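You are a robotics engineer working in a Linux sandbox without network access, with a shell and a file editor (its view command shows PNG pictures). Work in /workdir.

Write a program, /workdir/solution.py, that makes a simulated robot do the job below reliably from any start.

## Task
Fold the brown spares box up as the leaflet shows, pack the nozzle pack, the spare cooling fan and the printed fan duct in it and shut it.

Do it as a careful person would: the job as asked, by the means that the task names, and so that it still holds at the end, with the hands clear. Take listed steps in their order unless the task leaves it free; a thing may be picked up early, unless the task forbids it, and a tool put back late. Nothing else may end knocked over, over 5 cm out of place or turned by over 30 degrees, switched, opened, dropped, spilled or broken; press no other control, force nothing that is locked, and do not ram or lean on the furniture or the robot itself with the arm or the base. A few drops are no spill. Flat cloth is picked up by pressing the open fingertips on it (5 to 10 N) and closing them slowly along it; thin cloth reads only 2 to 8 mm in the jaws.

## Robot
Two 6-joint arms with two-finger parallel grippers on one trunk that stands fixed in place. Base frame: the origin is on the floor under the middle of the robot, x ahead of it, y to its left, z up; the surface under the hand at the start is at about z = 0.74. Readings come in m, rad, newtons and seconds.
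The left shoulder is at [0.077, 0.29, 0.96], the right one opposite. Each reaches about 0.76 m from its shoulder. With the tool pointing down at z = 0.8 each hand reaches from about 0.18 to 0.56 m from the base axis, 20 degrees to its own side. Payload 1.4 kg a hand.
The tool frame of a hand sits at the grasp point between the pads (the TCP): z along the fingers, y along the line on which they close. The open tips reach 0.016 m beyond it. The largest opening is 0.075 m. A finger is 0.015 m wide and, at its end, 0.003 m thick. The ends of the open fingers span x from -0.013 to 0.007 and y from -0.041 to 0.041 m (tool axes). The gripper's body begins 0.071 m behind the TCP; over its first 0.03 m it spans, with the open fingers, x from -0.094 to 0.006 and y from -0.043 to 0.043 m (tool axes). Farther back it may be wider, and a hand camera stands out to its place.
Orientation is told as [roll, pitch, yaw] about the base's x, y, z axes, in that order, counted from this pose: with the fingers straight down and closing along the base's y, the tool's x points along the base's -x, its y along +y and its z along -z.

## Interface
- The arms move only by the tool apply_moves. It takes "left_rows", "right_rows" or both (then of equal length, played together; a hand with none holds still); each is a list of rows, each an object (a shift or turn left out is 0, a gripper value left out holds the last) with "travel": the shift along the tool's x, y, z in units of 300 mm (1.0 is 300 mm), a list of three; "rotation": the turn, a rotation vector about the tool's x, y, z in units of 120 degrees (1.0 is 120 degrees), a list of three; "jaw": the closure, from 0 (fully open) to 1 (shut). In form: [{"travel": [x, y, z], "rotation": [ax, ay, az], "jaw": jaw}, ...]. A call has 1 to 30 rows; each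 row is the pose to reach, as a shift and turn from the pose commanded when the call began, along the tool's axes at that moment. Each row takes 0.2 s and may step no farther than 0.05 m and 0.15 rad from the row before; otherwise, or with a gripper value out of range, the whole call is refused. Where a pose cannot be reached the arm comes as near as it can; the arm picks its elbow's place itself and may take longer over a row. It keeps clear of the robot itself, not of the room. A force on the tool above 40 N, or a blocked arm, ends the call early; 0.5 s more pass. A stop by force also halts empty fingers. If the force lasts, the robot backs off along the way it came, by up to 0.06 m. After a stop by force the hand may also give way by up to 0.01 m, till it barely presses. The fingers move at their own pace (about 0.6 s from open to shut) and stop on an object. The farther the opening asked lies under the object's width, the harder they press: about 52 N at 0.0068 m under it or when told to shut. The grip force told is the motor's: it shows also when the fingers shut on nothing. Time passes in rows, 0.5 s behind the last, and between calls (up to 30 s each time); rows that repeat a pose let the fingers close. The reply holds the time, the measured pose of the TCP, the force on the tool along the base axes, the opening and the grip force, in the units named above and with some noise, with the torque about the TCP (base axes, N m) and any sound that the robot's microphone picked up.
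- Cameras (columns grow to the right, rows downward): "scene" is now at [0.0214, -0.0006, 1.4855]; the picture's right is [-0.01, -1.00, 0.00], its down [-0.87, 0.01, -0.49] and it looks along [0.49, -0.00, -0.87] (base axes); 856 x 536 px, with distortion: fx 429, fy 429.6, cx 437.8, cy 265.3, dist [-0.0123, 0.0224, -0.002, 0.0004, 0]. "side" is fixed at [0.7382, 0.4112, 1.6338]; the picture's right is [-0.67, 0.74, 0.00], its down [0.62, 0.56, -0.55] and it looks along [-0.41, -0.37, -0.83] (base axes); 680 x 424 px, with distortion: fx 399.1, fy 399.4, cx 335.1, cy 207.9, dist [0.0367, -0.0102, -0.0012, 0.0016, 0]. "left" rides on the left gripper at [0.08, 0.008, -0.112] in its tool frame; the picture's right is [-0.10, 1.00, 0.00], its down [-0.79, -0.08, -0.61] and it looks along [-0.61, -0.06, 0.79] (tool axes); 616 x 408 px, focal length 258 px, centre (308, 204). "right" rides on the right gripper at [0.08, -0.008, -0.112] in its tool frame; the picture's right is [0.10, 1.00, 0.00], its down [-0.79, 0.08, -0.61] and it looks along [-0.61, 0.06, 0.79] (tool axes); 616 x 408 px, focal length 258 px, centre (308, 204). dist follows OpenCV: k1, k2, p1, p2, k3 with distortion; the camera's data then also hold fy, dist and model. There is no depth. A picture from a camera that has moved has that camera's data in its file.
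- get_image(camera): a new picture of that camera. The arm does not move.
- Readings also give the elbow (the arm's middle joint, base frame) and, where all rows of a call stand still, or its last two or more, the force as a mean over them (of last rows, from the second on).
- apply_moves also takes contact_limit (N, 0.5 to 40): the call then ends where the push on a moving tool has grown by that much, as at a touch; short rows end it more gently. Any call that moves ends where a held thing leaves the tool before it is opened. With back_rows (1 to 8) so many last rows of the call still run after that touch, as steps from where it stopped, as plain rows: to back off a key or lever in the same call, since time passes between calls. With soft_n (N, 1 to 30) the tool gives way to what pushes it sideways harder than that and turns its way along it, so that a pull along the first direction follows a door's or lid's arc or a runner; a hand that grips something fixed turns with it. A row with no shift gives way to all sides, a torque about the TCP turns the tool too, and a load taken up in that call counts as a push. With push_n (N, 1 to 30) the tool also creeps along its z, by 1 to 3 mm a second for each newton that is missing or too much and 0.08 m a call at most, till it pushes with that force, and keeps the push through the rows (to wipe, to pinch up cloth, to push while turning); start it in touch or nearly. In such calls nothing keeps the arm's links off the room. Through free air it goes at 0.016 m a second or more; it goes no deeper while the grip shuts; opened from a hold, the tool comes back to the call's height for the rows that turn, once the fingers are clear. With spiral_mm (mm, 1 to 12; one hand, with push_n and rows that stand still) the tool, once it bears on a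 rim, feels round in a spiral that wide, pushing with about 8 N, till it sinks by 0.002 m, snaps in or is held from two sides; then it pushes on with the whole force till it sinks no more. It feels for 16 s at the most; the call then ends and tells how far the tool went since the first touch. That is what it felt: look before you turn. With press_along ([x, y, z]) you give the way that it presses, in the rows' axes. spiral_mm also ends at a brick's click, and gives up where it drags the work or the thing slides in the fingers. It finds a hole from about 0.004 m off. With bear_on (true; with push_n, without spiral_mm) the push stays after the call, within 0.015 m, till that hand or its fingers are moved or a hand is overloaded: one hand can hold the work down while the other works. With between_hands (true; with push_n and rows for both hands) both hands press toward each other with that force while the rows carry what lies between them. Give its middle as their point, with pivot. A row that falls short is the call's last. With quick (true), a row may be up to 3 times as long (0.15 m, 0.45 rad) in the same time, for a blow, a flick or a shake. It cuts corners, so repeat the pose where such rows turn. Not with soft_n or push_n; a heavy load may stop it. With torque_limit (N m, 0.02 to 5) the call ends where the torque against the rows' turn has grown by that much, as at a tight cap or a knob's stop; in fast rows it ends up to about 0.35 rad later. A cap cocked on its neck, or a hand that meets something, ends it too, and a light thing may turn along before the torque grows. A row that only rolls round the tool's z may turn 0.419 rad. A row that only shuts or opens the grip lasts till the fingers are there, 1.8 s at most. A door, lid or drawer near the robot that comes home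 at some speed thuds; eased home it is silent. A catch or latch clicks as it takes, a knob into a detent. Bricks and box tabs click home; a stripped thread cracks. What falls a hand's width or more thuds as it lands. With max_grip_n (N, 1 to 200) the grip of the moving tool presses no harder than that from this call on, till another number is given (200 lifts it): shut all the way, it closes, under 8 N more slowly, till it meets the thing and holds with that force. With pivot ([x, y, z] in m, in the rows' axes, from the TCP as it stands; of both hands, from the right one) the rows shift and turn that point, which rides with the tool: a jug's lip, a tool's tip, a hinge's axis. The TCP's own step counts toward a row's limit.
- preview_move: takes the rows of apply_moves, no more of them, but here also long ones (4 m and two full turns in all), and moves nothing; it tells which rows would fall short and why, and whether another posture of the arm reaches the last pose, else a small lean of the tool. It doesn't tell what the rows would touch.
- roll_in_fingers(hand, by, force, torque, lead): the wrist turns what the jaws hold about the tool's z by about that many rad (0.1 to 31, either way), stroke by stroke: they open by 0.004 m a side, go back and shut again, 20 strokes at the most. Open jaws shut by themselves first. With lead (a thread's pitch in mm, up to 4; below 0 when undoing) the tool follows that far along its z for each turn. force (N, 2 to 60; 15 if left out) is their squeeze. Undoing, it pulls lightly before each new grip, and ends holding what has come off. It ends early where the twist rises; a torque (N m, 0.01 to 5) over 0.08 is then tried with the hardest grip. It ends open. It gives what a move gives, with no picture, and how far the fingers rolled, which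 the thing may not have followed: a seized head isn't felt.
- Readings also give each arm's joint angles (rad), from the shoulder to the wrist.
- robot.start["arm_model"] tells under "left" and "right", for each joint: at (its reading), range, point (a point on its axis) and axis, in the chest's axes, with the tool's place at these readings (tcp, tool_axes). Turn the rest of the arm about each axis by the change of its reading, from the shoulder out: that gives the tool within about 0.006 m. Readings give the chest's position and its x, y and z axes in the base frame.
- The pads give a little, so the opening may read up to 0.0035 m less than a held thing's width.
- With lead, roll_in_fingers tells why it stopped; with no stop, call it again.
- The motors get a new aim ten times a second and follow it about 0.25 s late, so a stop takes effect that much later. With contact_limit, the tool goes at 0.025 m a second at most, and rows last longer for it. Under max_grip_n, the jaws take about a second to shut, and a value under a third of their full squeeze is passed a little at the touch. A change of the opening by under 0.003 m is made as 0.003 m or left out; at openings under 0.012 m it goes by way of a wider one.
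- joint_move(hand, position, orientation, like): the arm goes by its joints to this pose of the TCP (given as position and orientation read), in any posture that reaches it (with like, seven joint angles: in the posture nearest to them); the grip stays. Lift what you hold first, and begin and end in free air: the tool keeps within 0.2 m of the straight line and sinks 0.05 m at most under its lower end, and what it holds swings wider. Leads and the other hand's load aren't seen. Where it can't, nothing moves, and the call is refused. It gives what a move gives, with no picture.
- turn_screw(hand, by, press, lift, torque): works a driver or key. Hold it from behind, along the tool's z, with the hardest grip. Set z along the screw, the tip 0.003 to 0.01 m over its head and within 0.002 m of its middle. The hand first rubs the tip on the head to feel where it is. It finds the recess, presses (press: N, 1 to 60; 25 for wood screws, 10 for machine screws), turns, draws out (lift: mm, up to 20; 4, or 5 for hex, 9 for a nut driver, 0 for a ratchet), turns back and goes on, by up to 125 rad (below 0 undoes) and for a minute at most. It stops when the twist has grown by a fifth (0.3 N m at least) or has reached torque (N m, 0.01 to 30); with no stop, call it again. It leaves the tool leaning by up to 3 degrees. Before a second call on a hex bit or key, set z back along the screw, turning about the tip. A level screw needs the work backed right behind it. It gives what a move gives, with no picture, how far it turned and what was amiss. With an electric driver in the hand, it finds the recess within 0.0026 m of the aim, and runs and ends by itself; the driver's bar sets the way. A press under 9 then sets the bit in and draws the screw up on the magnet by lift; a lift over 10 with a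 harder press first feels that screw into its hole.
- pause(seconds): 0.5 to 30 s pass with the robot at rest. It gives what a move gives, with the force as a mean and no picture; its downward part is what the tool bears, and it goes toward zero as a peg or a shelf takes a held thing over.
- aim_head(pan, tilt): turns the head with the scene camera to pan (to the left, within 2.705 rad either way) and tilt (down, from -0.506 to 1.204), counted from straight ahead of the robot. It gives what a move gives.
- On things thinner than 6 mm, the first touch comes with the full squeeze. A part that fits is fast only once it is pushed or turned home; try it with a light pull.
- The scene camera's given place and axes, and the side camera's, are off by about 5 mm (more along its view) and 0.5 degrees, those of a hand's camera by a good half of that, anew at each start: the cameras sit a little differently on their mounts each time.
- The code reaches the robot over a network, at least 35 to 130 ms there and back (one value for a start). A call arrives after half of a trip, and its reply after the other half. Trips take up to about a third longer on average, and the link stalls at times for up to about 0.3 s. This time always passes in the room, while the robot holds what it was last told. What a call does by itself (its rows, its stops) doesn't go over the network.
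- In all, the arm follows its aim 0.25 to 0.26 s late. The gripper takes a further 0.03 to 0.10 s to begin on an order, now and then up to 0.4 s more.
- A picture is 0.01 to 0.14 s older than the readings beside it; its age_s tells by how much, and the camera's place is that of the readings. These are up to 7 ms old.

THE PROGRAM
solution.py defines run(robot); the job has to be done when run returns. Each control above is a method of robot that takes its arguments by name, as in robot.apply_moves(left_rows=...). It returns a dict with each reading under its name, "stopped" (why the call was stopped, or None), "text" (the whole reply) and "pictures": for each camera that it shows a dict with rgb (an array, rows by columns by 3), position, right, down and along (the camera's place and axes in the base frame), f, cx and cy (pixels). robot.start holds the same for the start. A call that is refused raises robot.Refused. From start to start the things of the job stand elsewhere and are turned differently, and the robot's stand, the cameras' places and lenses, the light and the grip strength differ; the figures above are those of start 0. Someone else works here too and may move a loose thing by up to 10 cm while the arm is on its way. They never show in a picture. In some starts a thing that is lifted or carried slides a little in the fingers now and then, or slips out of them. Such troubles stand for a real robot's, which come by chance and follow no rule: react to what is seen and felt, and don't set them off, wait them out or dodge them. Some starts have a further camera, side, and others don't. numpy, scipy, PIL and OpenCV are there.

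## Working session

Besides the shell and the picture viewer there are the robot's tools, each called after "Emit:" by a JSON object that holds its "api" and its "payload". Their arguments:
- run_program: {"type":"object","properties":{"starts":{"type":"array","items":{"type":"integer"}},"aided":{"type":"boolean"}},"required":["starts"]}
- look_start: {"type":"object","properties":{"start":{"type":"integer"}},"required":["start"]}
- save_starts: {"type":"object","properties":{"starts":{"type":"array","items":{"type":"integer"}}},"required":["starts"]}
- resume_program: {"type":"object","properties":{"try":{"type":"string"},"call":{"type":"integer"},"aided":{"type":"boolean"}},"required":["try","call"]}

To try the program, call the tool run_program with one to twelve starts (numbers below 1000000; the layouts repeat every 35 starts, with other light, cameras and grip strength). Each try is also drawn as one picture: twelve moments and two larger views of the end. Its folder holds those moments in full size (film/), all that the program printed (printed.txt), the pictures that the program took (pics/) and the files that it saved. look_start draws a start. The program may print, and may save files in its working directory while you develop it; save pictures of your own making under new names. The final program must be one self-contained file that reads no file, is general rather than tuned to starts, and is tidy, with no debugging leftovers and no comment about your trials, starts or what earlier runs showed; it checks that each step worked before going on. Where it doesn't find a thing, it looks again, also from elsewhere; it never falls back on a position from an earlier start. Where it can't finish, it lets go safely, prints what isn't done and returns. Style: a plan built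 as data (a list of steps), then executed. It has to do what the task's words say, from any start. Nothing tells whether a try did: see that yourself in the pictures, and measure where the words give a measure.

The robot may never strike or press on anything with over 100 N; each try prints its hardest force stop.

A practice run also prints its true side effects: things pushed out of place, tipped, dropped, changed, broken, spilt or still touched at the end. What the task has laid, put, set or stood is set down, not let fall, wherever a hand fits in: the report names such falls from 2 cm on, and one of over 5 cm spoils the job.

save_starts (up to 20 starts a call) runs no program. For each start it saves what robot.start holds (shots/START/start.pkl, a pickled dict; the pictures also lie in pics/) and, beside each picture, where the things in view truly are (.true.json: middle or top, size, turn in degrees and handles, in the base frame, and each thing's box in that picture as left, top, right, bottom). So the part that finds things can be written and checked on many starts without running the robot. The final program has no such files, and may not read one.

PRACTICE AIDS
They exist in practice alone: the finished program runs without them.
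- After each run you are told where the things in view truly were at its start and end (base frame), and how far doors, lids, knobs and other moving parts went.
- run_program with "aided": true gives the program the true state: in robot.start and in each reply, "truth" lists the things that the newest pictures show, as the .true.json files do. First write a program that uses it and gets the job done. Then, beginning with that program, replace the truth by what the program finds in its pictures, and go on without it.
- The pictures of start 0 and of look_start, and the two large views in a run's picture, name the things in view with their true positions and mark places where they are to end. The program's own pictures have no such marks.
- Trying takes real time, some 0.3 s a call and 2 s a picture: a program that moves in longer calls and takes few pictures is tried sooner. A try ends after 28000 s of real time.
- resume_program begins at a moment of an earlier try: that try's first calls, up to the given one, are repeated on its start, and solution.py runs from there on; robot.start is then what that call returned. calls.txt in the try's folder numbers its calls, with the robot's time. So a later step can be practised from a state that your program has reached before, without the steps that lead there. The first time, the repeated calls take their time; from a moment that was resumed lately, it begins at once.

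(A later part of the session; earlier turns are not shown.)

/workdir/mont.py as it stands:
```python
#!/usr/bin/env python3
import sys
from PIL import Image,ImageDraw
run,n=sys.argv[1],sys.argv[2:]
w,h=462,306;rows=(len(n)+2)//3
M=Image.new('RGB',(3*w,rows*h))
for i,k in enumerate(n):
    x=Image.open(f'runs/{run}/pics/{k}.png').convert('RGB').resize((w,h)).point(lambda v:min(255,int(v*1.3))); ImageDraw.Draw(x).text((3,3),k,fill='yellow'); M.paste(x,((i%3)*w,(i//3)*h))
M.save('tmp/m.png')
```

```bash
cd /workdir && ./mont.py 116_start269 213_left 216_left 221_left 224_left 228_right 230_right 239_scene 241_left 242_left 249_left 252_right 275_right; cat src/60_fold.py
```

```text
# ---------------------------------------------------------------- folding

SETTING = 10          # seconds for which a crease is held bent


def rest_angle(peak):
    """Where a crease springs back to after it was held at this angle."""
    return max(0.0, 0.61 * peak - 2.3)


def peak_for(rest):
    return (rest + 2.3) / 0.61


def pinch_course(length, start, inset, most_lean, peak):
    """Panel angle, lean of the hand and gap (degrees, mm) while a panel is pinched up.

    One fingertip presses on the card inset mm inside the crease. The other finger takes the panel's edge, and
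    the hand leans over so that the edge need not slide on it until the panel is steep enough to do so.
    """
    def edge(angle):
        return np.array([inset + length * cos(angle) + 1.4 * sin(angle), length * sin(angle) - 1.4 * cos(angle) - 1.4])

    course, height = [], max(edge(start)[1], 0)
    for angle in np.arange(start, peak + 2, 2.0):
        corner = edge(angle)
        lean = np.degrees(np.arctan2(corner[1], corner[0]) - np.arcsin(min(1, height / norm(corner))))
        if lean > most_lean and angle - most_lean < 42:
            break
        lean = min(max([lean, min(angle - 55, 30)] + [row[1] for row in course[-1:]]), most_lean)
        closing = np.array([cos(lean), sin(lean)])
        if corner @ closing < 4:
            break
        across = (inset * sin(angle) + 1.4 + 1.4 * cos(angle)) / sin(angle - lean) if angle > 90 + lean else np.inf
        course.append((angle, lean, across if angle > 90 + lean else corner @ closing))
    return course


def held(box, name, spot, heading, flip, gap=0.0):
    """The hand with a panel between its pads: tips at spot, fingers toward heading (mm and degrees, lying flat)."""
    axes = box.turns[INDEX[name]]
    R = tool_axes(axes @ (cos(heading), sin(heading), 0), closing=flip * axes[:, 2])
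    return Pose(box.at(*spot, 0, on=name) + 0.006 * R[:, 0], R, gap)


class Folder(Surveyor):
    """Folds single creases."""

    def __init__(self, robot):
        super().__init__(robot)
        self.lane = None      # how far inside the table's edge the box has to lie at least, and its best x and y
        self.tried = []       # pinches made; one that has to be made again is made in another way if it can be

    def plan_pinch(self, hand, name, length, start, insets, peak, places, leans):
        """The way of pinching that gets the panel farthest: inset, place along the crease, finger, pitch, lean."""
        ways, touching = [], moved_by(name)
        for inset, along, inner, pitch in product(insets, places, (1, -1), (0, -15, -30)):
            pose = partial(self.pinch_pose, Crease(self.box, name, along), inset, inner, pitch)
            for lean in leans:
                course = pinch_course(length, start, inset, lean, peak)
                rows = course[:-1:8] + course[-1:]
                wide = pose((0, rows[0][1], rows[0][2] + 12), 22, 0.3 * (start < 9))
                ease = self.ease(hand, [wide] + [pose(row, 22) for row in rows], touching)
                if ease:
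                    score = min(course[-1][0], peak) + 40 * min(ease, 0.3) - abs(pitch) / 5 - abs(along) / 20
                    score -= 15 * self.tried.count((name, round(start / 15), inner, pitch))
                    ways.append((score - abs(inset - insets[0]) / 3, inset, along, inner, pitch, lean))
                    break
        if not ways:
            raise OutOfReach(f"the {hand} arm does not reach the {name}")
        return max(ways)[1:]

    @staticmethod
    def pinch_pose(crease, inset, inner, pitch, row, press=0.0, share=0.0, brace=0.0):
        """The hand presses (N), with a share of that on the outer finger, and braces inward so as not to slip."""
        angle, lean, gap = row
        force = -press * (crease.up + np.interp(angle, (80, 120), (0, brace)) * crease.out)
        return Pose(crease.at(-inset, 0, 1.4), crease.astride(90 + lean, inner, pitch), min(gap / 1000, OPEN), inner,
                    force, np.cross(crease.way(lean) * share * gap / 1000, force))

    def pinch(self, hand, name, length, peak, insets, places=(0,), steepest=60):
        """One stroke that bends a panel up from card that lies on the table; returns the angle reached."""
        start = max(0.0, self.box[name])
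        leans = [lean for lean in (60, 50, 45, 40, 35, 30, 25, 20) if lean <= min(steepest, 45 if start < 9 else 60)]
        inset, along, inner, pitch, lean = self.plan_pinch(hand, name, length, start, insets, peak, places, leans)
        course = pinch_course(length, start, inset, lean, peak)
        brace = min(0.3, 0.1 * sum(way[0] == name and way[1] > 4 for way in self.tried))
        self.tried.append((name, round(start / 15), inner, pitch))
        log('  pinch',name,f'start {start:.0f} inset {inset:.0f} b{brace:.1f}',along,inner,pitch,lean,np.round(course[-1]))

        def pose(row, *load):
            return self.pinch_pose(crease, inset, inner, pitch, row, *load, brace=brace)

        def extent(box):
            alike = [panel for panel in moved_by(name) if abs(AXIS[INDEX[panel]] @ AXIS[INDEX[name]]) > 0.5]
            corners = np.vstack([box.corners(panel) for panel in alike])
            return ((corners - crease.origin) @ np.column_stack([crease.out, crease.up])).max(0) * 1000

        crease = Crease(self.box, name, along)
        width, height = extent(self.box)
        wide = (*course[0][:2], max(course[0][2], inset + width) + 12)
        aside = crease.out * max(0, wide[2] - 75) / 1000
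        over = crease.up * (height + 22) / 1000 + aside
        self.go(hand, pose(wide).changed(over))
        self.look(hand)
        crease = Crease(self.box, name, along)
        flat = 0.2 * (start < 9)
        self.belief.unsettle(name)
        self.follow(0.005, **{hand: [pose(wide).changed(over), pose(wide).changed(0.005 * crease.up + aside),
                                     pose(wide).changed(0.003 * crease.up), pose(wide).changed(-0.001 * crease.up),
                                     pose(wide, 22, 1.5 * flat)]})
        self.follow(0.002, 10, 0.006, **{hand: [pose(course[0], 22, flat)] * 3})
        trace('bite',self,hand)
        rest, lean = rest_angle(course[-1][0]), course[-1][1]
        width, height = extent(self.box.folded(**{name: rest}))
        loose = (rest, 0.4 * lean, min(74, inset + max(width, 0) + 14))
        away = pose(loose).changed(crease.up * (max(height, length) + 15) / 1000)
        try:
            self.follow(0.006, 10, 0.005, **{hand: [pose(row, 22) for row in course[2:-1:3] + course[-1:]]})
            trace('bent',self,hand)
            self.wait(SETTING)
            eased = (0, lean, max(course[-1][2] + 6, 1000 * self.arms[hand].gap + 2))
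            self.follow(**{hand: [pose(eased, 15), pose(loose, 12), pose(loose), away]})
        except Setback:
            eased = self.goal[hand].by(inner).changed(0.004 * crease.up, gap=OPEN)
            self.follow(**{hand: [eased, away.changed(0.01 * Z, gap=OPEN)]})
        trace('off',self,hand)
        self.belief.loosen(0.006, 2)
        if course[-1][0] > 130:
            self.belief.expect(10, **{ear: self.box[ear] for ear in moved_by(name)[1:]})
        return course[-1][0]

    def raise_panel(self, hand, name, length, rest, enough, inside=(3, 45), beyond=10, **options):
        """Pinch a panel up till it stays at an angle of enough or more, aiming at rest."""
        for _ in range(8):
            start = max(0.0, self.box[name])
            if start >= enough:
                return
            beyond += 6 * (start > enough - 12)
            inset = inside[0] if start < 9 else np.clip(63 - length * cos(start), *inside)
            insets = [inset] + [inset - less for less in (8, 16) if inset - less > inside[0]]
            peak = peak_for(rest) + beyond if rest < 92 or start > 50 else 105
            peak = self.pinch(hand, name, length, peak, insets, **options)
            self.gauge(hand, name, min(start, 60), max(start, rest_angle(peak - 0.8 * beyond)))
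        if self.box[name] < enough:
            raise Setback(f"the {name} does not stay up")

    def grip_card(self, hand, wide, shut):
        """Move in on a panel with the fingers apart and shut them on its faces."""
        self.follow(0.005, **{hand: [wide.changed(-0.03 * wide.R[:, 2]), wide]})
        self.follow(0.004, **{hand: [shut] * 3})
        trace('grip %.1f' % (self.arms[hand].gap*1e3),self,hand)
        if not 0.0007 < self.arms[hand].gap < 0.005:
            raise Setback("the fingers have missed the card")

    def ear_pose(self, name, angle, grip, gap, upright=False):
        """The hand with an ear between its pads; they right a side that sags."""
        side = "side" + name[-1]
        box = self.box.folded(**{name: angle, side: 88 if upright else max(self.box[side], 82)})
        return held(box, name, *grip, gap)

    def plan_ear(self, hand, name, peak, holds):
        """The grip on an ear's faces that turns it farthest, its angles and the arm's postures."""
        sx, sy = np.sign(PIVOT[INDEX[name], :2])
        ways, start = [], self.box[name]
        for pitch, flip in product((0, 12, -12, 24, -24), (1, -1)):
            grip = (sx * 117, sy * 106), 90 + 90 * sx + pitch, flip
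            for first in start + np.array([0, 12, 24, 30, 36]):
                angles = np.linspace(first, peak, int((peak - first) / 8) + 2)
                poses = [self.ear_pose(name, angle, grip, CARD) for angle in angles]
                postures, margins = self.rehearse(hand, poses, moved_by(name))
                if len(postures) > 2:
                    room = min(self.plan_pin(OTHER[hand], *holds, postures[::3])[0], 0.3)
                    angles = angles[:len(postures)]
                    score = angles[-1] + 20 * min(margins[-1], 0.3) - (first - start) / 4 - abs(pitch) / 5
                    ways.append((score + 30 * room + 1000 * min(room, 0), -len(ways), grip, angles, postures))
                    break
        if not ways:
            raise OutOfReach(f"the {hand} arm does not reach the {name}")
        return max(ways)[2:]

    def bend_ear(self, hand, name, peak):
        """Grip an ear by its faces and turn it inward while the other hand holds the box; returns the angle reached."""
        side, sx = "side" + name[-1], np.sign(PIVOT[INDEX[name], 0])
        holds = [(-sx * 55, -92, 1.4), (-sx * 72, -100, 1.4)], (-35, -45, -20)

        def pose(angle, gap=0.0, back=0.0, upright=True):
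            there = self.ear_pose(name, angle, grip, gap, upright)
            return there.changed(-back * there.R[:, 2], force=-2 * Z * (upright and not gap))

        for _ in range(3):
            start = self.box[name]
            grip, angles, postures = self.plan_ear(hand, name, peak, holds)
            log('  bend',name,fm(np.hstack(grip)),np.round(angles[[0,-1]]))
            wide = min(0.028 + (angles[0] - start) / 900 + max(0, 82 - self.box[side]) / 600, OPEN)
            self.go(hand, pose(angles[0], wide, 0.035, False))
            self.look(hand, suspects=[name])
            if abs(self.box[name] - start) < 7:
                break
        self.pin(OTHER[hand], holds[0], 10, holds[1], postures[::3])
        self.look(hand)
        self.grip_card(hand, pose(angles[0], wide, upright=False), pose(angles[0], upright=False))
        self.belief.unsettle(name)
        self.follow(**{hand: [pose(angle) for angle in angles]})
        trace('bent',self,'lr')
        if self.arms[hand].gap < 0.0007:
            raise Slipped(f"the {name} has left the fingers")
        self.wait(SETTING)
        rest = max(rest_angle(angles[-1]), angles[0])
        self.follow(**{hand: [pose(angle) for angle in np.linspace(angles[-1], rest, 6)]})
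        self.follow(**{hand: [pose(rest, 0.024)] * 3 + [pose(rest, 0.024, 0.035)]})
        self.unpin(OTHER[hand])
        self.park(OTHER[hand])
        trace('off',self,hand)
        self.belief.loosen(0.005, 2, 3)
        return angles[-1]

    def fold_ear(self, hand, name):
        side = "side" + name[-1]
        if all(self.box[ear] < 20 for ear in moved_by(side)[1:]):
            self.raise_panel(hand, side, 49.2, 89, 78, beyond=0, places=(0, 20, -20))
        for _ in range(4):
            rest = max(self.box[name], rest_angle(self.bend_ear(hand, name, peak_for(92))))
            if self.gauge(hand, name, rest - 17, rest) > 82:
                return
        raise Setback(f"the {name} does not stay in")

    def box_course(self):
        """The box on its way to lying square in its lane, within easy reach and clear of board and leaflet."""
        box, (inside, x, y) = self.box, self.lane
        middle = box.at(*BLANK_MIDDLE)
        rim = np.einsum("nij,nj->ni", box.turns[EDGE_PANEL], EDGE_POINT) + box.shifts[EDGE_PANEL]
        rim = (rim[::4] - middle) @ box.R
        xs, ys = self.table_edge + np.arange(inside, 0.3, 0.01), np.arange(0.08, 0.42, 0.01)
        grid, course = np.array(list(product(xs, ys, [middle[2]]))), []
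        handy = np.array([x, y + BLANK_MIDDLE[1] / 1000, middle[2]])
        for yaw in np.linspace(box.yaw, 0, int(abs(box.yaw) / 10) + 2)[1:]:
            R = about(Z, yaw)
            room = [block_distance(grid[:, None] + rim @ R.T, *self.room.blocks[name]) for name in ("board", "leaflet")]
            cost = norm((grid - handy) * (2, 1, 0)) + 30 * np.maximum(0.025 - np.min(room, (0, 2)), 0)
            course.append(Box(grid[cost.argmin()] - R @ BLANK_MIDDLE / 1000, R, box.angles))
        return course

    def sliding(self, course, name, along, pitch, flip):
        """The poses of a hand that has a side between its pads and takes the box along the course."""
        sx = AWAY[INDEX[name], 0]
        return [held(box, name, (sx * 119, along), 90 + 90 * sx + pitch, flip) for box in [self.box] + course]

    def plan_slide(self, hand, course):
        """The grip on a raised side that gets farthest along the course, and through how many poses it gets."""
        def worth(way):
            postures, margins = self.rehearse(hand, self.sliding(course, *way)) if self.box[way[0]] > 25 else ((), ())
            return len(postures) + min(margins[-1], 0.4) - abs(way[2]) / 300 - abs(way[1]) / 600 if postures else 0

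        way = max(product(("sideL", "sideR"), (0, 25, -25), (0, 20, -20, 35, -35), (1, -1)), key=worth)
        return way, int(worth(way) + 0.2)

    def slide_box(self, hand, course):
        """Grip a raised side and take the box along as much of the course as the arm can; returns whether it could."""
        way, count = self.plan_slide(hand, course)
        log('  slide',way,count,len(course),fm(course[-1].p,1e3))
        if count < 2:
            return False

        def opened(pose, back):
            return pose.changed(-back * pose.R[:, 2], gap=0.03)

        self.go(hand, opened(self.sliding(course, *way)[0], 0.04))
        self.look(hand)
        stroke = self.sliding(course, *way)[:count]
        self.grip_card(hand, opened(stroke[0], 0), stroke[0])
        self.follow(0.006, **{hand: [pose.changed(force=-Z) for pose in stroke[1:]]})
< truncated lines 273-357 >
... if here.tip[2] > there.tip[2] - 0.012:
                return
            aside -= 0.003 * np.sign((here.tip - there.tip) @ self.box.R[:, 1])
            self.goal[hand] = here
            self.follow(0.005, **{hand: here.changed(0.09 * Z)})
            self.belief.loosen(0.006, 2)
        raise Setback(f"the {hand} hand slips off the box")

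    def unpin(self, hand):
        there = self.goal[hand].changed(force=(0, 0, 0))
        self.follow(0.005, **{hand: [there, there.changed(0.02 * Z), there.changed(0.03 * Z - 0.04 * there.R[:, 2])]})

    def staple(self, hand):
        """Push the front wall upright with one finger, roll its inner wall down with the other and squeeze them."""
        wall = min(self.box["front"], 60)

        def poses(finger, lean, pitch):
            crease, out = Crease(self.box, "front", -15), []
            for w in (wall - 12, wall, 65, 77, 89):
                tilt, over = np.interp(w, (53, 89), (38, 28)), np.interp(w, (53, 89), (0.008, 0.012))
                tip = crease.at(55.6, w, -1.4) - over * crease.way(max(w, 90 - tilt))
                out.append(Pose(tip, crease.astride(90 - tilt, finger, pitch), 0.034, -finger))
            for top, inner, reach, tilt, gap, inward, down in ((0, 112, 29, 28, 0.035, 2, 2),
                                                               (0, 128, 33, (28 + lean) / 2, 0.034, 1, 5),
                                                               (20, 132, 36, lean, 0.023, 0, 7)):
                tip = self.box.folded(front=89, top=top, inner=inner).at(-15, -124.7 - reach, -1.4, on="inner")
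                R = crease.astride(90 - tilt, finger, pitch)
                out.append(Pose(tip, R, gap, finger, self.box.R @ (0, inward, -down)))
            out.append(Pose(crease.at(18, 90, 3), R, 0.008, force=-4 * Z))
            return [out[0].changed(0.06 * crease.way(52))] + out

        way = max(product((1, -1), (0, 10, 20), (-45, -35)),
                  key=lambda w: min(self.ease(hand, poses(*w)), 0.3) - w[1] / 100)
        log('  staple',way,self.ease(hand, poses(*way)))
        self.go(hand, poses(*way)[0].changed(gap=0.05))
        self.look(hand)
        stroke = poses(*way)
        self.belief.unsettle("front", "top", "inner")
        self.follow(**{hand: stroke[:2]})
        for pose in stroke[2:-4]:
            self.insist(hand, pose, 4, 0.003)
            trace('wall '+fm(self.box.R.T@self.goal[hand].force,1,1),self,hand)
        self.follow(0.002, **{hand: stroke[-4:-2]})
        trace('tuck',self,hand)
        self.wait(1)
        self.follow(0.002, **{hand: stroke[-2:]})
        trace('close',self,hand)
        self.follow(0.003, bite=0.009, **{hand: [stroke[-1]] * 3})
        self.wait(3)
        trace('squeeze',self,hand)
        self.unpin(OTHER[hand])
        loose = stroke[-1].changed(-0.004 * Z, gap=0.014, force=(0, 0, 0))
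        self.follow(0.002, **{hand: [self.here(hand).changed(gap=0.014), loose]})
        trace('loose',self,hand)
        self.belief.expect(3, sideL=89, sideR=89, fearL=90, fearR=90)
        self.belief.expect(4, **STAPLED)

    def press_ridge(self, hand):
        """Press the top of the roll down with the slanted edge of the shut fingers."""
        other = self.arms[OTHER[hand]]

        def pose(along, heading, lean):
            toward = self.box.R @ (cos(heading), sin(heading), 0)
            R = tool_axes(-Z * cos(lean) - toward * sin(lean), camera=-toward)
            return Pose(self.box.at(along, -63.5, 54), R, 0.0)

        def worth(way):
            postures, margins = self.rehearse(hand, [pose(*way)], ("front", "top", "inner", "fearL", "fearR"))
            if not postures:
                return -1
            strain = self.arms[hand].straining(postures[0], pose(*way).tip, -33 * Z, np.zeros(3))
            apart = self.room.apart(hand, postures[0], 0.0, [(other.q, other.gap)], strain)
            room = min(self.room.clearance(hand, postures[0], 0.0), apart + 0.042, 0.03)
            return min(margins[0], 0.3) + 20 * room - way[0] / 1000

        way = max(product((55, 62, 69), range(50, 131, 20), (22,)), key=worth)
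        log('  press',way,worth(way))
        there = pose(*way)
        back = there.changed(0.025 * Z + 0.04 * self.box.R[:, 1])
        holder, holding = OTHER[hand], self.goal[OTHER[hand]]

        def land():
            self.look(hand, self.guesses([ROLL, STAPLED]))
            self.belief.unsettle(*ROLL)
            spot = pose(*way)
            self.follow(0.004, **{hand: spot.changed(0.012 * Z)})
            spot = spot.changed((spot.tip - self.here(hand).tip) * (1, 1, 0) * self.arms[hand].adrift)
            self.follow(0.004, **{hand: [spot.changed(0.012 * Z), spot.changed(-0.002 * Z)]})
            return spot

        def land_again():
            here = self.here(hand).changed(0.003 * self.box.R[:, 1], gap=0.0)
            for stop in (here, here.changed((back.tip[2] - here.tip[2]) * Z + 0.01 * self.box.R[:, 1]), back):
                self.persist(hand, stop, 0.004)
            self.belief.loosen(0.004, 1.5)
            return land()

        def astray(inward=0.005):
            off = (self.here(hand).tip - pose(*way).tip) @ self.box.R
            return off[1] > inward or off[2] < -0.014

        def press(push):
            for force in (push,) if self.goal[hand].force.any() else (8, 15, push):
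                if not astray():
                    self.persist(hand, there.changed(-0.003 * Z, force=-force * Z), 0.003)
                    trace('probe %d' % force,self,'lr')
            self.wait(2)
            trace('press %d' % push,self,'lr')

        def close(gap):
            self.persist(holder, holding.changed(gap=gap), 0.002, 5)
            trace('closed',self,'lr')

        self.go(hand, back)
        there = land()
        press(22)
        for gap, push in ((0.0103, 26), (0.0095, 26), (0.0087, 28), (0.0079, 28), (0.0095, 32), (0.0087, 32)):
            if astray():
                close(0.014)
                there = land_again()
                press(22)
            close(gap)
            press(push)
            if "click" in self.heard:
                close(0.016)
                if astray(0.003):
                    there = land_again()
                press(30)
                break
        away = back.changed(self.box.R @ (0, 0.07, 0.04))
        self.follow(0.003, **{hand: [there, there.changed(0.012 * Z), back, away]})
        free = self.here(holder).changed(gap=0.03)
        if "click" not in self.heard:
            free = free.changed(-0.014 * self.box.R[:, 1], gap=OPEN)
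        self.follow(0.004, **{holder: [free] * 3 + [free.changed(0.06 * Z)]})
        trace('off',self,'lr')

    def lift_lid(self, hand):
        """Lift the lid by its flap, so that the back wall's crease gives and a finger finds room behind the lid."""
        flap = self.box["flap"]
        if self.box["back"] > 22:
            return

        def stages(steepest):
            ways = np.linspace((self.box["back"], self.box["lid"]), (steepest - flap + 6, 6), 6)
            return [self.box.folded(back=b, lid=l, flap=min(flap, steepest - b - l)) for b, l in ways]

        def poses(steepest, *grip):
            return [held(box, "flap", *grip, CARD) for box in stages(steepest)]

        def worth(way):
            return min(self.ease(hand, poses(*way), moved_by("back")), 0.25) + way[0] / 300 - abs(way[2] + 90) / 500

        steepest, *grip = max(product((125, 115), [(0, 272), (-30, 272)], (-90, -75, -60, -105), (1, -1)), key=worth)
        log('  back',steepest,grip)
        postures = self.rehearse(hand, poses(steepest, *grip), moved_by("back"))[0]
        self.pin(OTHER[hand], [(0, -5, 1.4), (30, -10, 1.4), (-30, -10, 1.4)], 12, (-20, -30), postures[-1:])

        def pose(box, gap=0.0, back=0.0):
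            there = held(box, "flap", *grip, gap)
            return there.changed(-back * there.R[:, 2])

        self.go(hand, pose(self.box, 0.024, 0.035))
        self.look(hand)
        way = stages(steepest)
        self.belief.unsettle("back", "lid")
        self.grip_card(hand, pose(way[0], 0.024), pose(way[0]))
        self.follow(**{hand: [pose(box) for box in way[1:]]})
        trace('lift',self,'lr')
        self.wait(SETTING)
        rest = self.box.folded(back=rest_angle(way[-1]["back"]) - 6, lid=0)
        self.follow(**{hand: [pose(way[-2]), pose(rest)]})
        self.follow(**{hand: [pose(rest, 0.045)] * 3 + [pose(rest, 0.045, 0.04)]})
        self.unpin(OTHER[hand])
        trace('off',self,'lr')
        self.belief.expect(6, back=rest["back"], lid=0, flap=flap)
        self.look(hand)
        if self.box["back"] < 20:
            raise Setback("the lid does not stay lifted")

    def sweep(self, hand, last):
        """Push the lid from behind till the back wall stands and the lid's crease is at the last angle."""
        back, lid = self.box["back"], min(self.box["lid"], last - 10)
        lever = np.interp(lid, (30, 45), (1, 0.4))      # a lid bent too far would catch its wings on the ears
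        course = [(back, lid, 105 * lever), ((back + 90) / 2, lid + 3 * lever, 100 * lever),
                  (88, lid + 8 * lever, 80 * lever), (90, max(lid + 8, min(last - 8, 42)), 52), (88, last, 46)]

        def poses(finger, pitch):
            out = []
            for k, (b, l, reach) in enumerate(course):
                reach = min(reach, (40 + 49 * cos(b)) / max(sin(b + l - 90), 0.1))    # rear finger behind the box
                tip = self.box.folded(back=b, lid=l).at(0, 118.1 + reach, -1.4, on="lid")
                R = Crease(self.box, "back").astride(np.interp(b + l, (40, 110), (40, 48)), finger, pitch)
                out.append(Pose(tip, R, 0.062 if k < 4 else 0.055, finger))
            behind = out[0].changed(self.box.R @ (0, 0.035, 0))
            return [behind.changed(self.box.R @ (0, 0.02, 0.04)), behind] + out

        way = max(product((1, -1), (0, -15, -30)),
                  key=lambda w: min(self.ease(hand, poses(*w), moved_by("back")), 0.3) + w[1] / 300)
        postures = self.rehearse(hand, poses(*way), moved_by("back"))[0]
        log('  sweep',way,self.ease(hand, poses(*way), moved_by("back")))
        self.pin(OTHER[hand], [(0, -64.3, 50.4)], 10, (-45, -40), postures[-1:],
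                 [self.box.folded(back=88, lid=angle) for angle in (last - 15, last)])
        self.go(hand, poses(*way)[0])
        stroke = poses(*way)
        self.belief.unsettle("back", "lid")
        self.follow(**{hand: stroke[:4]})
        trace('swept',self,'lr')
        for pose in stroke[4:]:
            miss = self.insist(hand, pose, 4)
            trace('swept '+fm(self.box.R.T@self.goal[hand].force,1,1),self,'lr')
            if norm(miss) > 0.018:
                raise Setback("the lid does not give way")
        self.belief.expect(2, back=88)
        self.belief.expect(6, lid=last)

    def stand_lid(self, hand):
        self.sweep(hand, 38)
        self.wait(SETTING)
        here = self.goal[hand].changed(force=(0, 0, 0))
        self.follow(**{hand: here.changed(self.box.R @ (0, 0.13, 0.02))})
        self.unpin(OTHER[hand])
        trace('off',self,'lr')
        self.belief.expect(6, back=47, lid=20)
        self.view(hand)
        self.look(hand)
        if self.box["back"] < 38:
            raise Setback("the back wall does not stay up")

    def tuck_flap(self, hand):
        """Push the flap's edge in over the front wall with the side of the fingers; the other hand shuts the lid."""
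        pusher = OTHER[hand]
        out, block = self.goal[hand].changed(force=(0, 0, 0)), self.goal[pusher]

        def pitched(y, z, lean, pitch):
            return Pose(self.box.at(0, y, z), self.box.R @ about(X, lean) @ about(Y, pitch) @ DOWN, 0.0)

        paddle = partial(pitched, pitch=max((0, -10, -20, -30), key=lambda pitch: pitch / 300 + min(
            self.ease(hand, [pitched(-100, 70, 15, pitch), pitched(-55, 63, 15, pitch)]), 0.25)))
        log('  paddle',paddle.keywords)

        def cradle(lid, forward, down):
            tip = self.box.folded(back=89, lid=lid).at(0, 162, -1.4, on="lid")
            return block.changed(tip=tip, force=self.box.R @ (0, -forward, -down))

        def lid_angle():
            tip = self.here(pusher).by(block.finger).tip - Crease(self.box, "lid").origin
            return np.degrees(np.arctan2(norm(tip[:2] @ self.box.R[:2, 1:2]), tip[2] - CARD / 2))

        def feed(deeper, firmness):
            """Push the edge in with this depth (mm) and force (N) to spare; returns whether the lid then goes down."""
            self.follow(0.003, **{pusher: cradle(66, 0.5, 2.5), hand: paddle(-88, 74, 15)})
            for y, z, push in ((-72, 68, 1), (deeper - 61, 64, 1.5)):
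                self.follow(0.003, **{pusher: cradle(66, push, 2.5)})
                self.insist(hand, paddle(y, z, 17), 5, 0.003)
                trace('flap '+fm(self.box.R.T@self.goal[hand].force,1,1),self,'lr')
            self.insist(hand, paddle(deeper - 60, 57, 17), 5, 0.003)
            trace('low '+fm(self.box.R.T@self.goal[hand].force,1,1),self,'lr')
            rubbing = self.goal[hand].changed(force=self.goal[hand].force + firmness * self.box.R[:, 1])
            for down in (5, 7, 9, 12, 15, 18):
                self.follow(0.003, **{pusher: cradle(72, 1.5, down), hand: rubbing})
                self.follow(0.004, **{hand: [rubbing.changed(self.box.R[:, 0] * by) for by in (0.012, -0.012, 0)]})
                trace('push %d %.0f' % (down, lid_angle()),self,'lr')
                if lid_angle() > 79:
                    return True
                if (rubbing.tip - self.here(hand).tip) @ self.box.R[:, 1] > 0.008:
                    break
            self.follow(0.003, **{pusher: cradle(56, 0.5, 1)})
            self.follow(0.003, **{hand: paddle(-100, 70, 15)})
            trace('back',self,'lr')
            return False

        self.follow(0.005, **{pusher: cradle(66, 0.5, 2.5)})
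        self.follow(0.005, **{hand: [out, out.changed(self.box.R @ (0, -0.03, 0.012)), paddle(-100, 70, 15)]})
        with suppress(Setback):
            self.look(hand)
        log('  tuck',fm([self.box["lid"],self.box["flap"],self.box['back']]))
        self.belief.unsettle("back", "lid")
        if not any(feed(*spare) for spare in ((0, 1), (2.5, 2), (5, 3))):
            raise Setback("the flap does not go in")
        self.follow(0.004, **{hand: paddle(-92, 66, 25), pusher: cradle(82, 0, 6)})
        trace('out',self,'lr')
        for down in (6, 8, 10, 12):
            self.persist(pusher, cradle(90, 0, down), 0.002)
            trace('home %.0f' % lid_angle(),self,'lr')
            if lid_angle() > 89:
                break
        self.wait(SETTING)
        free = self.here(pusher).by(block.finger)
        for pose in (free, free.changed(0.004 * Z, gap=OPEN), free.changed(self.box.R @ (0, 0.05, 0.04), gap=OPEN)):
            self.persist(pusher, pose, 0.003)
        trace('off',self,'lr')
```

View /workdir/tmp/m.png

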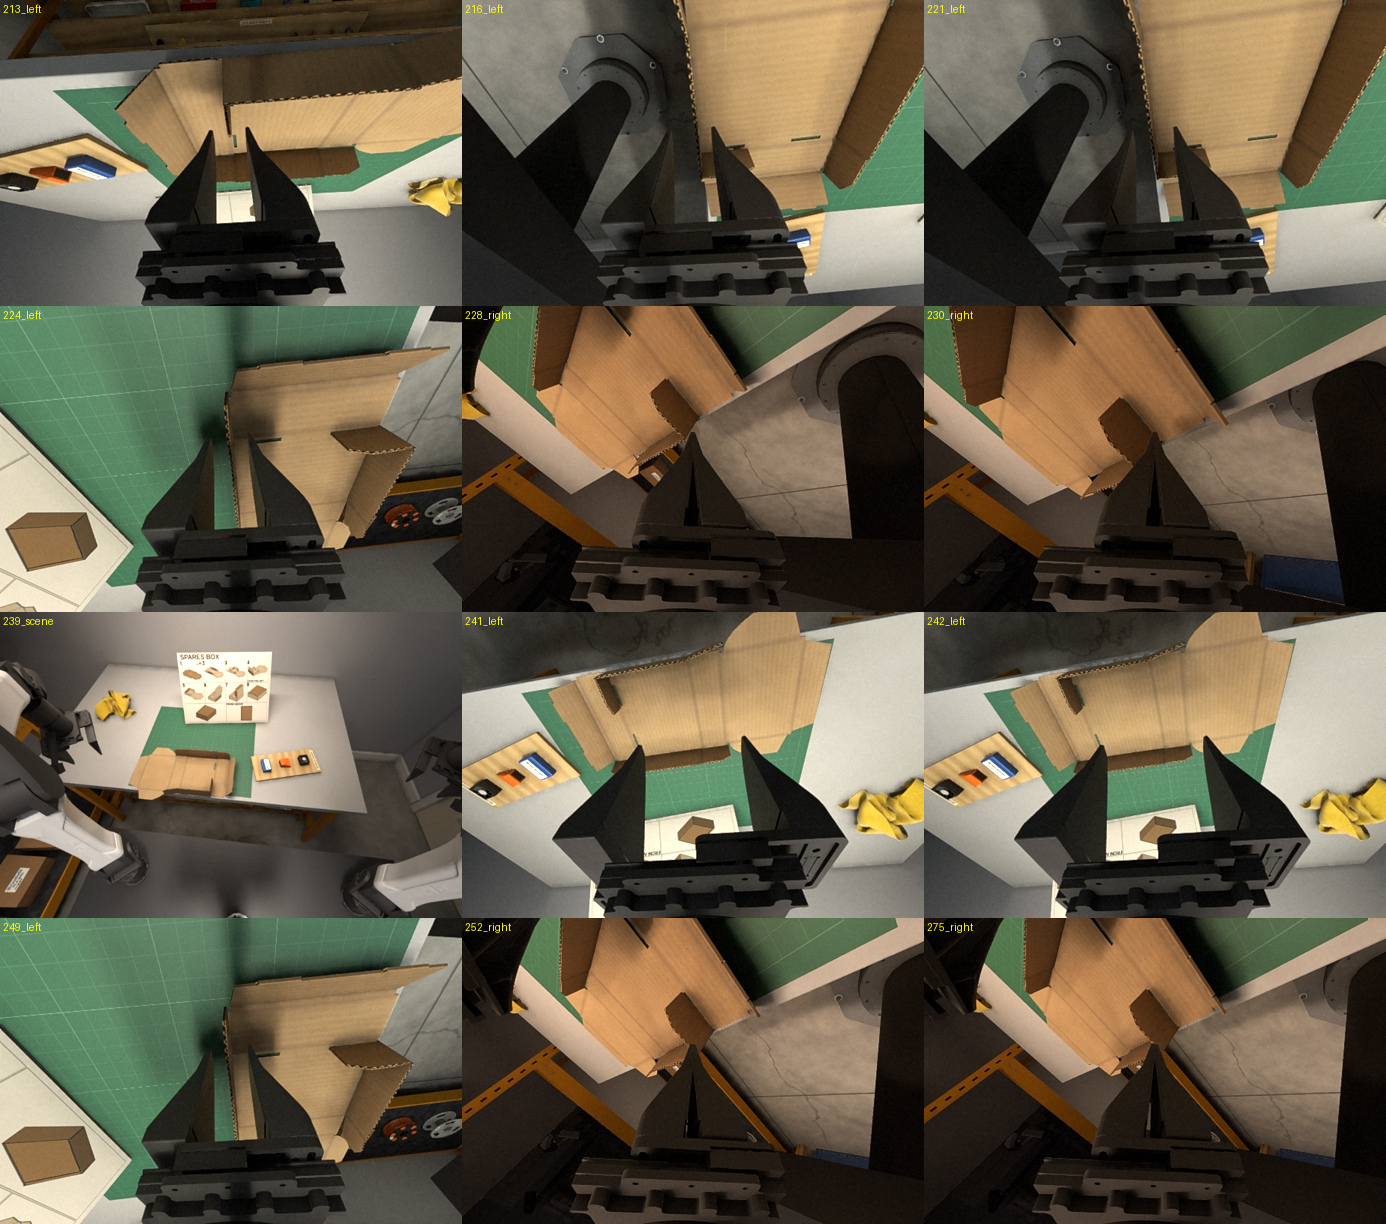

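```bash
cd /workdir && sed -n 268,362p src/60_fold.py
```

```text
        self.go(hand, opened(self.sliding(course, *way)[0], 0.04))
        self.look(hand)
        stroke = self.sliding(course, *way)[:count]
        self.grip_card(hand, opened(stroke[0], 0), stroke[0])
        self.follow(0.006, **{hand: [pose.changed(force=-Z) for pose in stroke[1:]]})
        trace('slid',self,hand)
        self.follow(**{hand: [opened(stroke[-1], 0)] * 3 + [opened(stroke[-1], 0.04)]})
        self.belief.place(*course[count - 2].p[:2], course[count - 2].yaw, 0.008, 4)
        self.look(hand)
        trace('off',self,hand)
        return True

    def raise_handle(self, hand):
        """Raise a side, or raise it farther, for the hand to slide the box by."""
        handy = self.arms[hand].points[0] + 0.38 * X
        for name in sorted(("sideL", "sideR"), key=lambda s: norm(Crease(self.box, s).origin - handy) - self.box[s]):
            start = self.box[name]
            with suppress(OutOfReach):
                self.raise_panel(hand, name, 49.2, 89, 60 if start < 50 else 80, beyond=6, places=(0, 25, -25))
            if self.box[name] > max(40, start):
                return
        raise Setback(f"the {hand} arm gets no hold on either side")

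    def lay_box(self, hand, *lane):
        self.lane = lane
        for _ in range(8):
            course = self.box_course()
            if abs(self.box.yaw) < 5 and (abs(course[-1].p - self.box.p) < (0.012, 0.03, 1)).all():
                return
            if not self.slide_box(hand, course):
                self.raise_handle(hand)
        raise Setback("the box does not slide into place")

    def pin_pose(self, spot, yaw, lean, pitch):
        return Pose(self.box.at(*spot), self.box.R @ about(X, -lean) @ about(Z, yaw) @ about(Y, pitch) @ DOWN, 0.0)

    def plan_pin(self, hand, spots, leans, others=(), boxes=()):
        """The worth and the way of holding the box down on one of these spots (mm), moved in from the table's edge.

        The hand leans toward the lid by one of leans. It stays clear of the other arm in the postures others,
        and of the box as it will be in boxes.
        """
        arm, others = self.arms[hand], [(q, 0.04) for q in others]
        spots = [(x + 1000 * max(0, self.table_edge + 0.022 - self.box.at(x, y, z)[0]), y, z) for x, y, z in spots]

        def worth(way):
            there = self.pin_pose(*way).changed(0.003 * Z)
            postures, margins = self.rehearse(hand, [there], ())
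            if not postures:
                return -2
            q, (_, yaw, lean, pitch) = postures[0], way
            points, strain = balls(arm, q, 0.0), arm.straining(q, there.tip, -10 * Z, np.zeros(3))
            aloof = norm(points - there.tip) > 0.02
            room = min([self.room.clearance(hand, q, 0.0), self.room.apart(hand, q, 0.0, others, strain)]
                       + [(box.distance(points) - RADII)[aloof].min() + 0.01 for box in boxes])
            awkward = abs(pitch) + abs(lean - leans[0]) + abs(yaw) / 5
            return min(margins[0], 0.3) + 20 * min(room, 0.02) - awkward / 300

        return max((worth(way), way) for way in product(spots, range(-135, 181, 45), leans, (0, -15, -30, 15)))

    def look_ahead(self, hand, pose):
        """Look at the box from a little short of the pose, if there is room for that."""
        other = self.arms[OTHER[hand]]
        for ahead in (pose.R[:, 2], self.box.R[:, 1]):
            short = pose.changed(-0.05 * ahead)
            postures = self.rehearse(hand, [short], ())[0]
            if postures and self.room.apart(hand, postures[0], short.gap, [(other.q, other.gap)]) > 0.005:
                log('  ahead',fm(ahead,1,1))
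                with suppress(OutOfReach):
                    self.go(hand, short)
                    self.look(hand, share=0.3)
                return

    def pin(self, hand, spots, push, leans, others=(), boxes=()):
        """Hold the box down with the shut fingertips."""
        worth, way = self.plan_pin(hand, spots, leans, [*others, self.arms[OTHER[hand]].q], boxes)
        log('  pin',way,round(worth,2))
        if worth < -0.05:
            raise OutOfReach(f"the {hand} hand finds no place to hold the box down")
        self.look_ahead(hand, self.pin_pose(*way).changed(0.05 * Z))
        aside = 0.0
        for _ in range(4):
            self.go(hand, self.pin_pose(*way).changed(0.04 * Z))
            self.look(hand, share=0.3)
            there = self.pin_pose(*way).changed(aside * self.box.R[:, 1])
            self.follow(0.005, **{hand: [there.changed(0.015 * Z), there.changed(-0.002 * Z),
                                         there.changed(force=-push * Z)]})
            trace('pinned',self,hand)
            here = self.here(hand).changed(gap=0.0)
            if here.tip[2] > there.tip[2] - 0.012:
                return
            aside -= 0.003 * np.sign((here.tip - there.tip) @ self.box.R[:, 1])
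            self.goal[hand] = here
            self.follow(0.005, **{hand: here.changed(0.09 * Z)})
            self.belief.loosen(0.006, 2)
```

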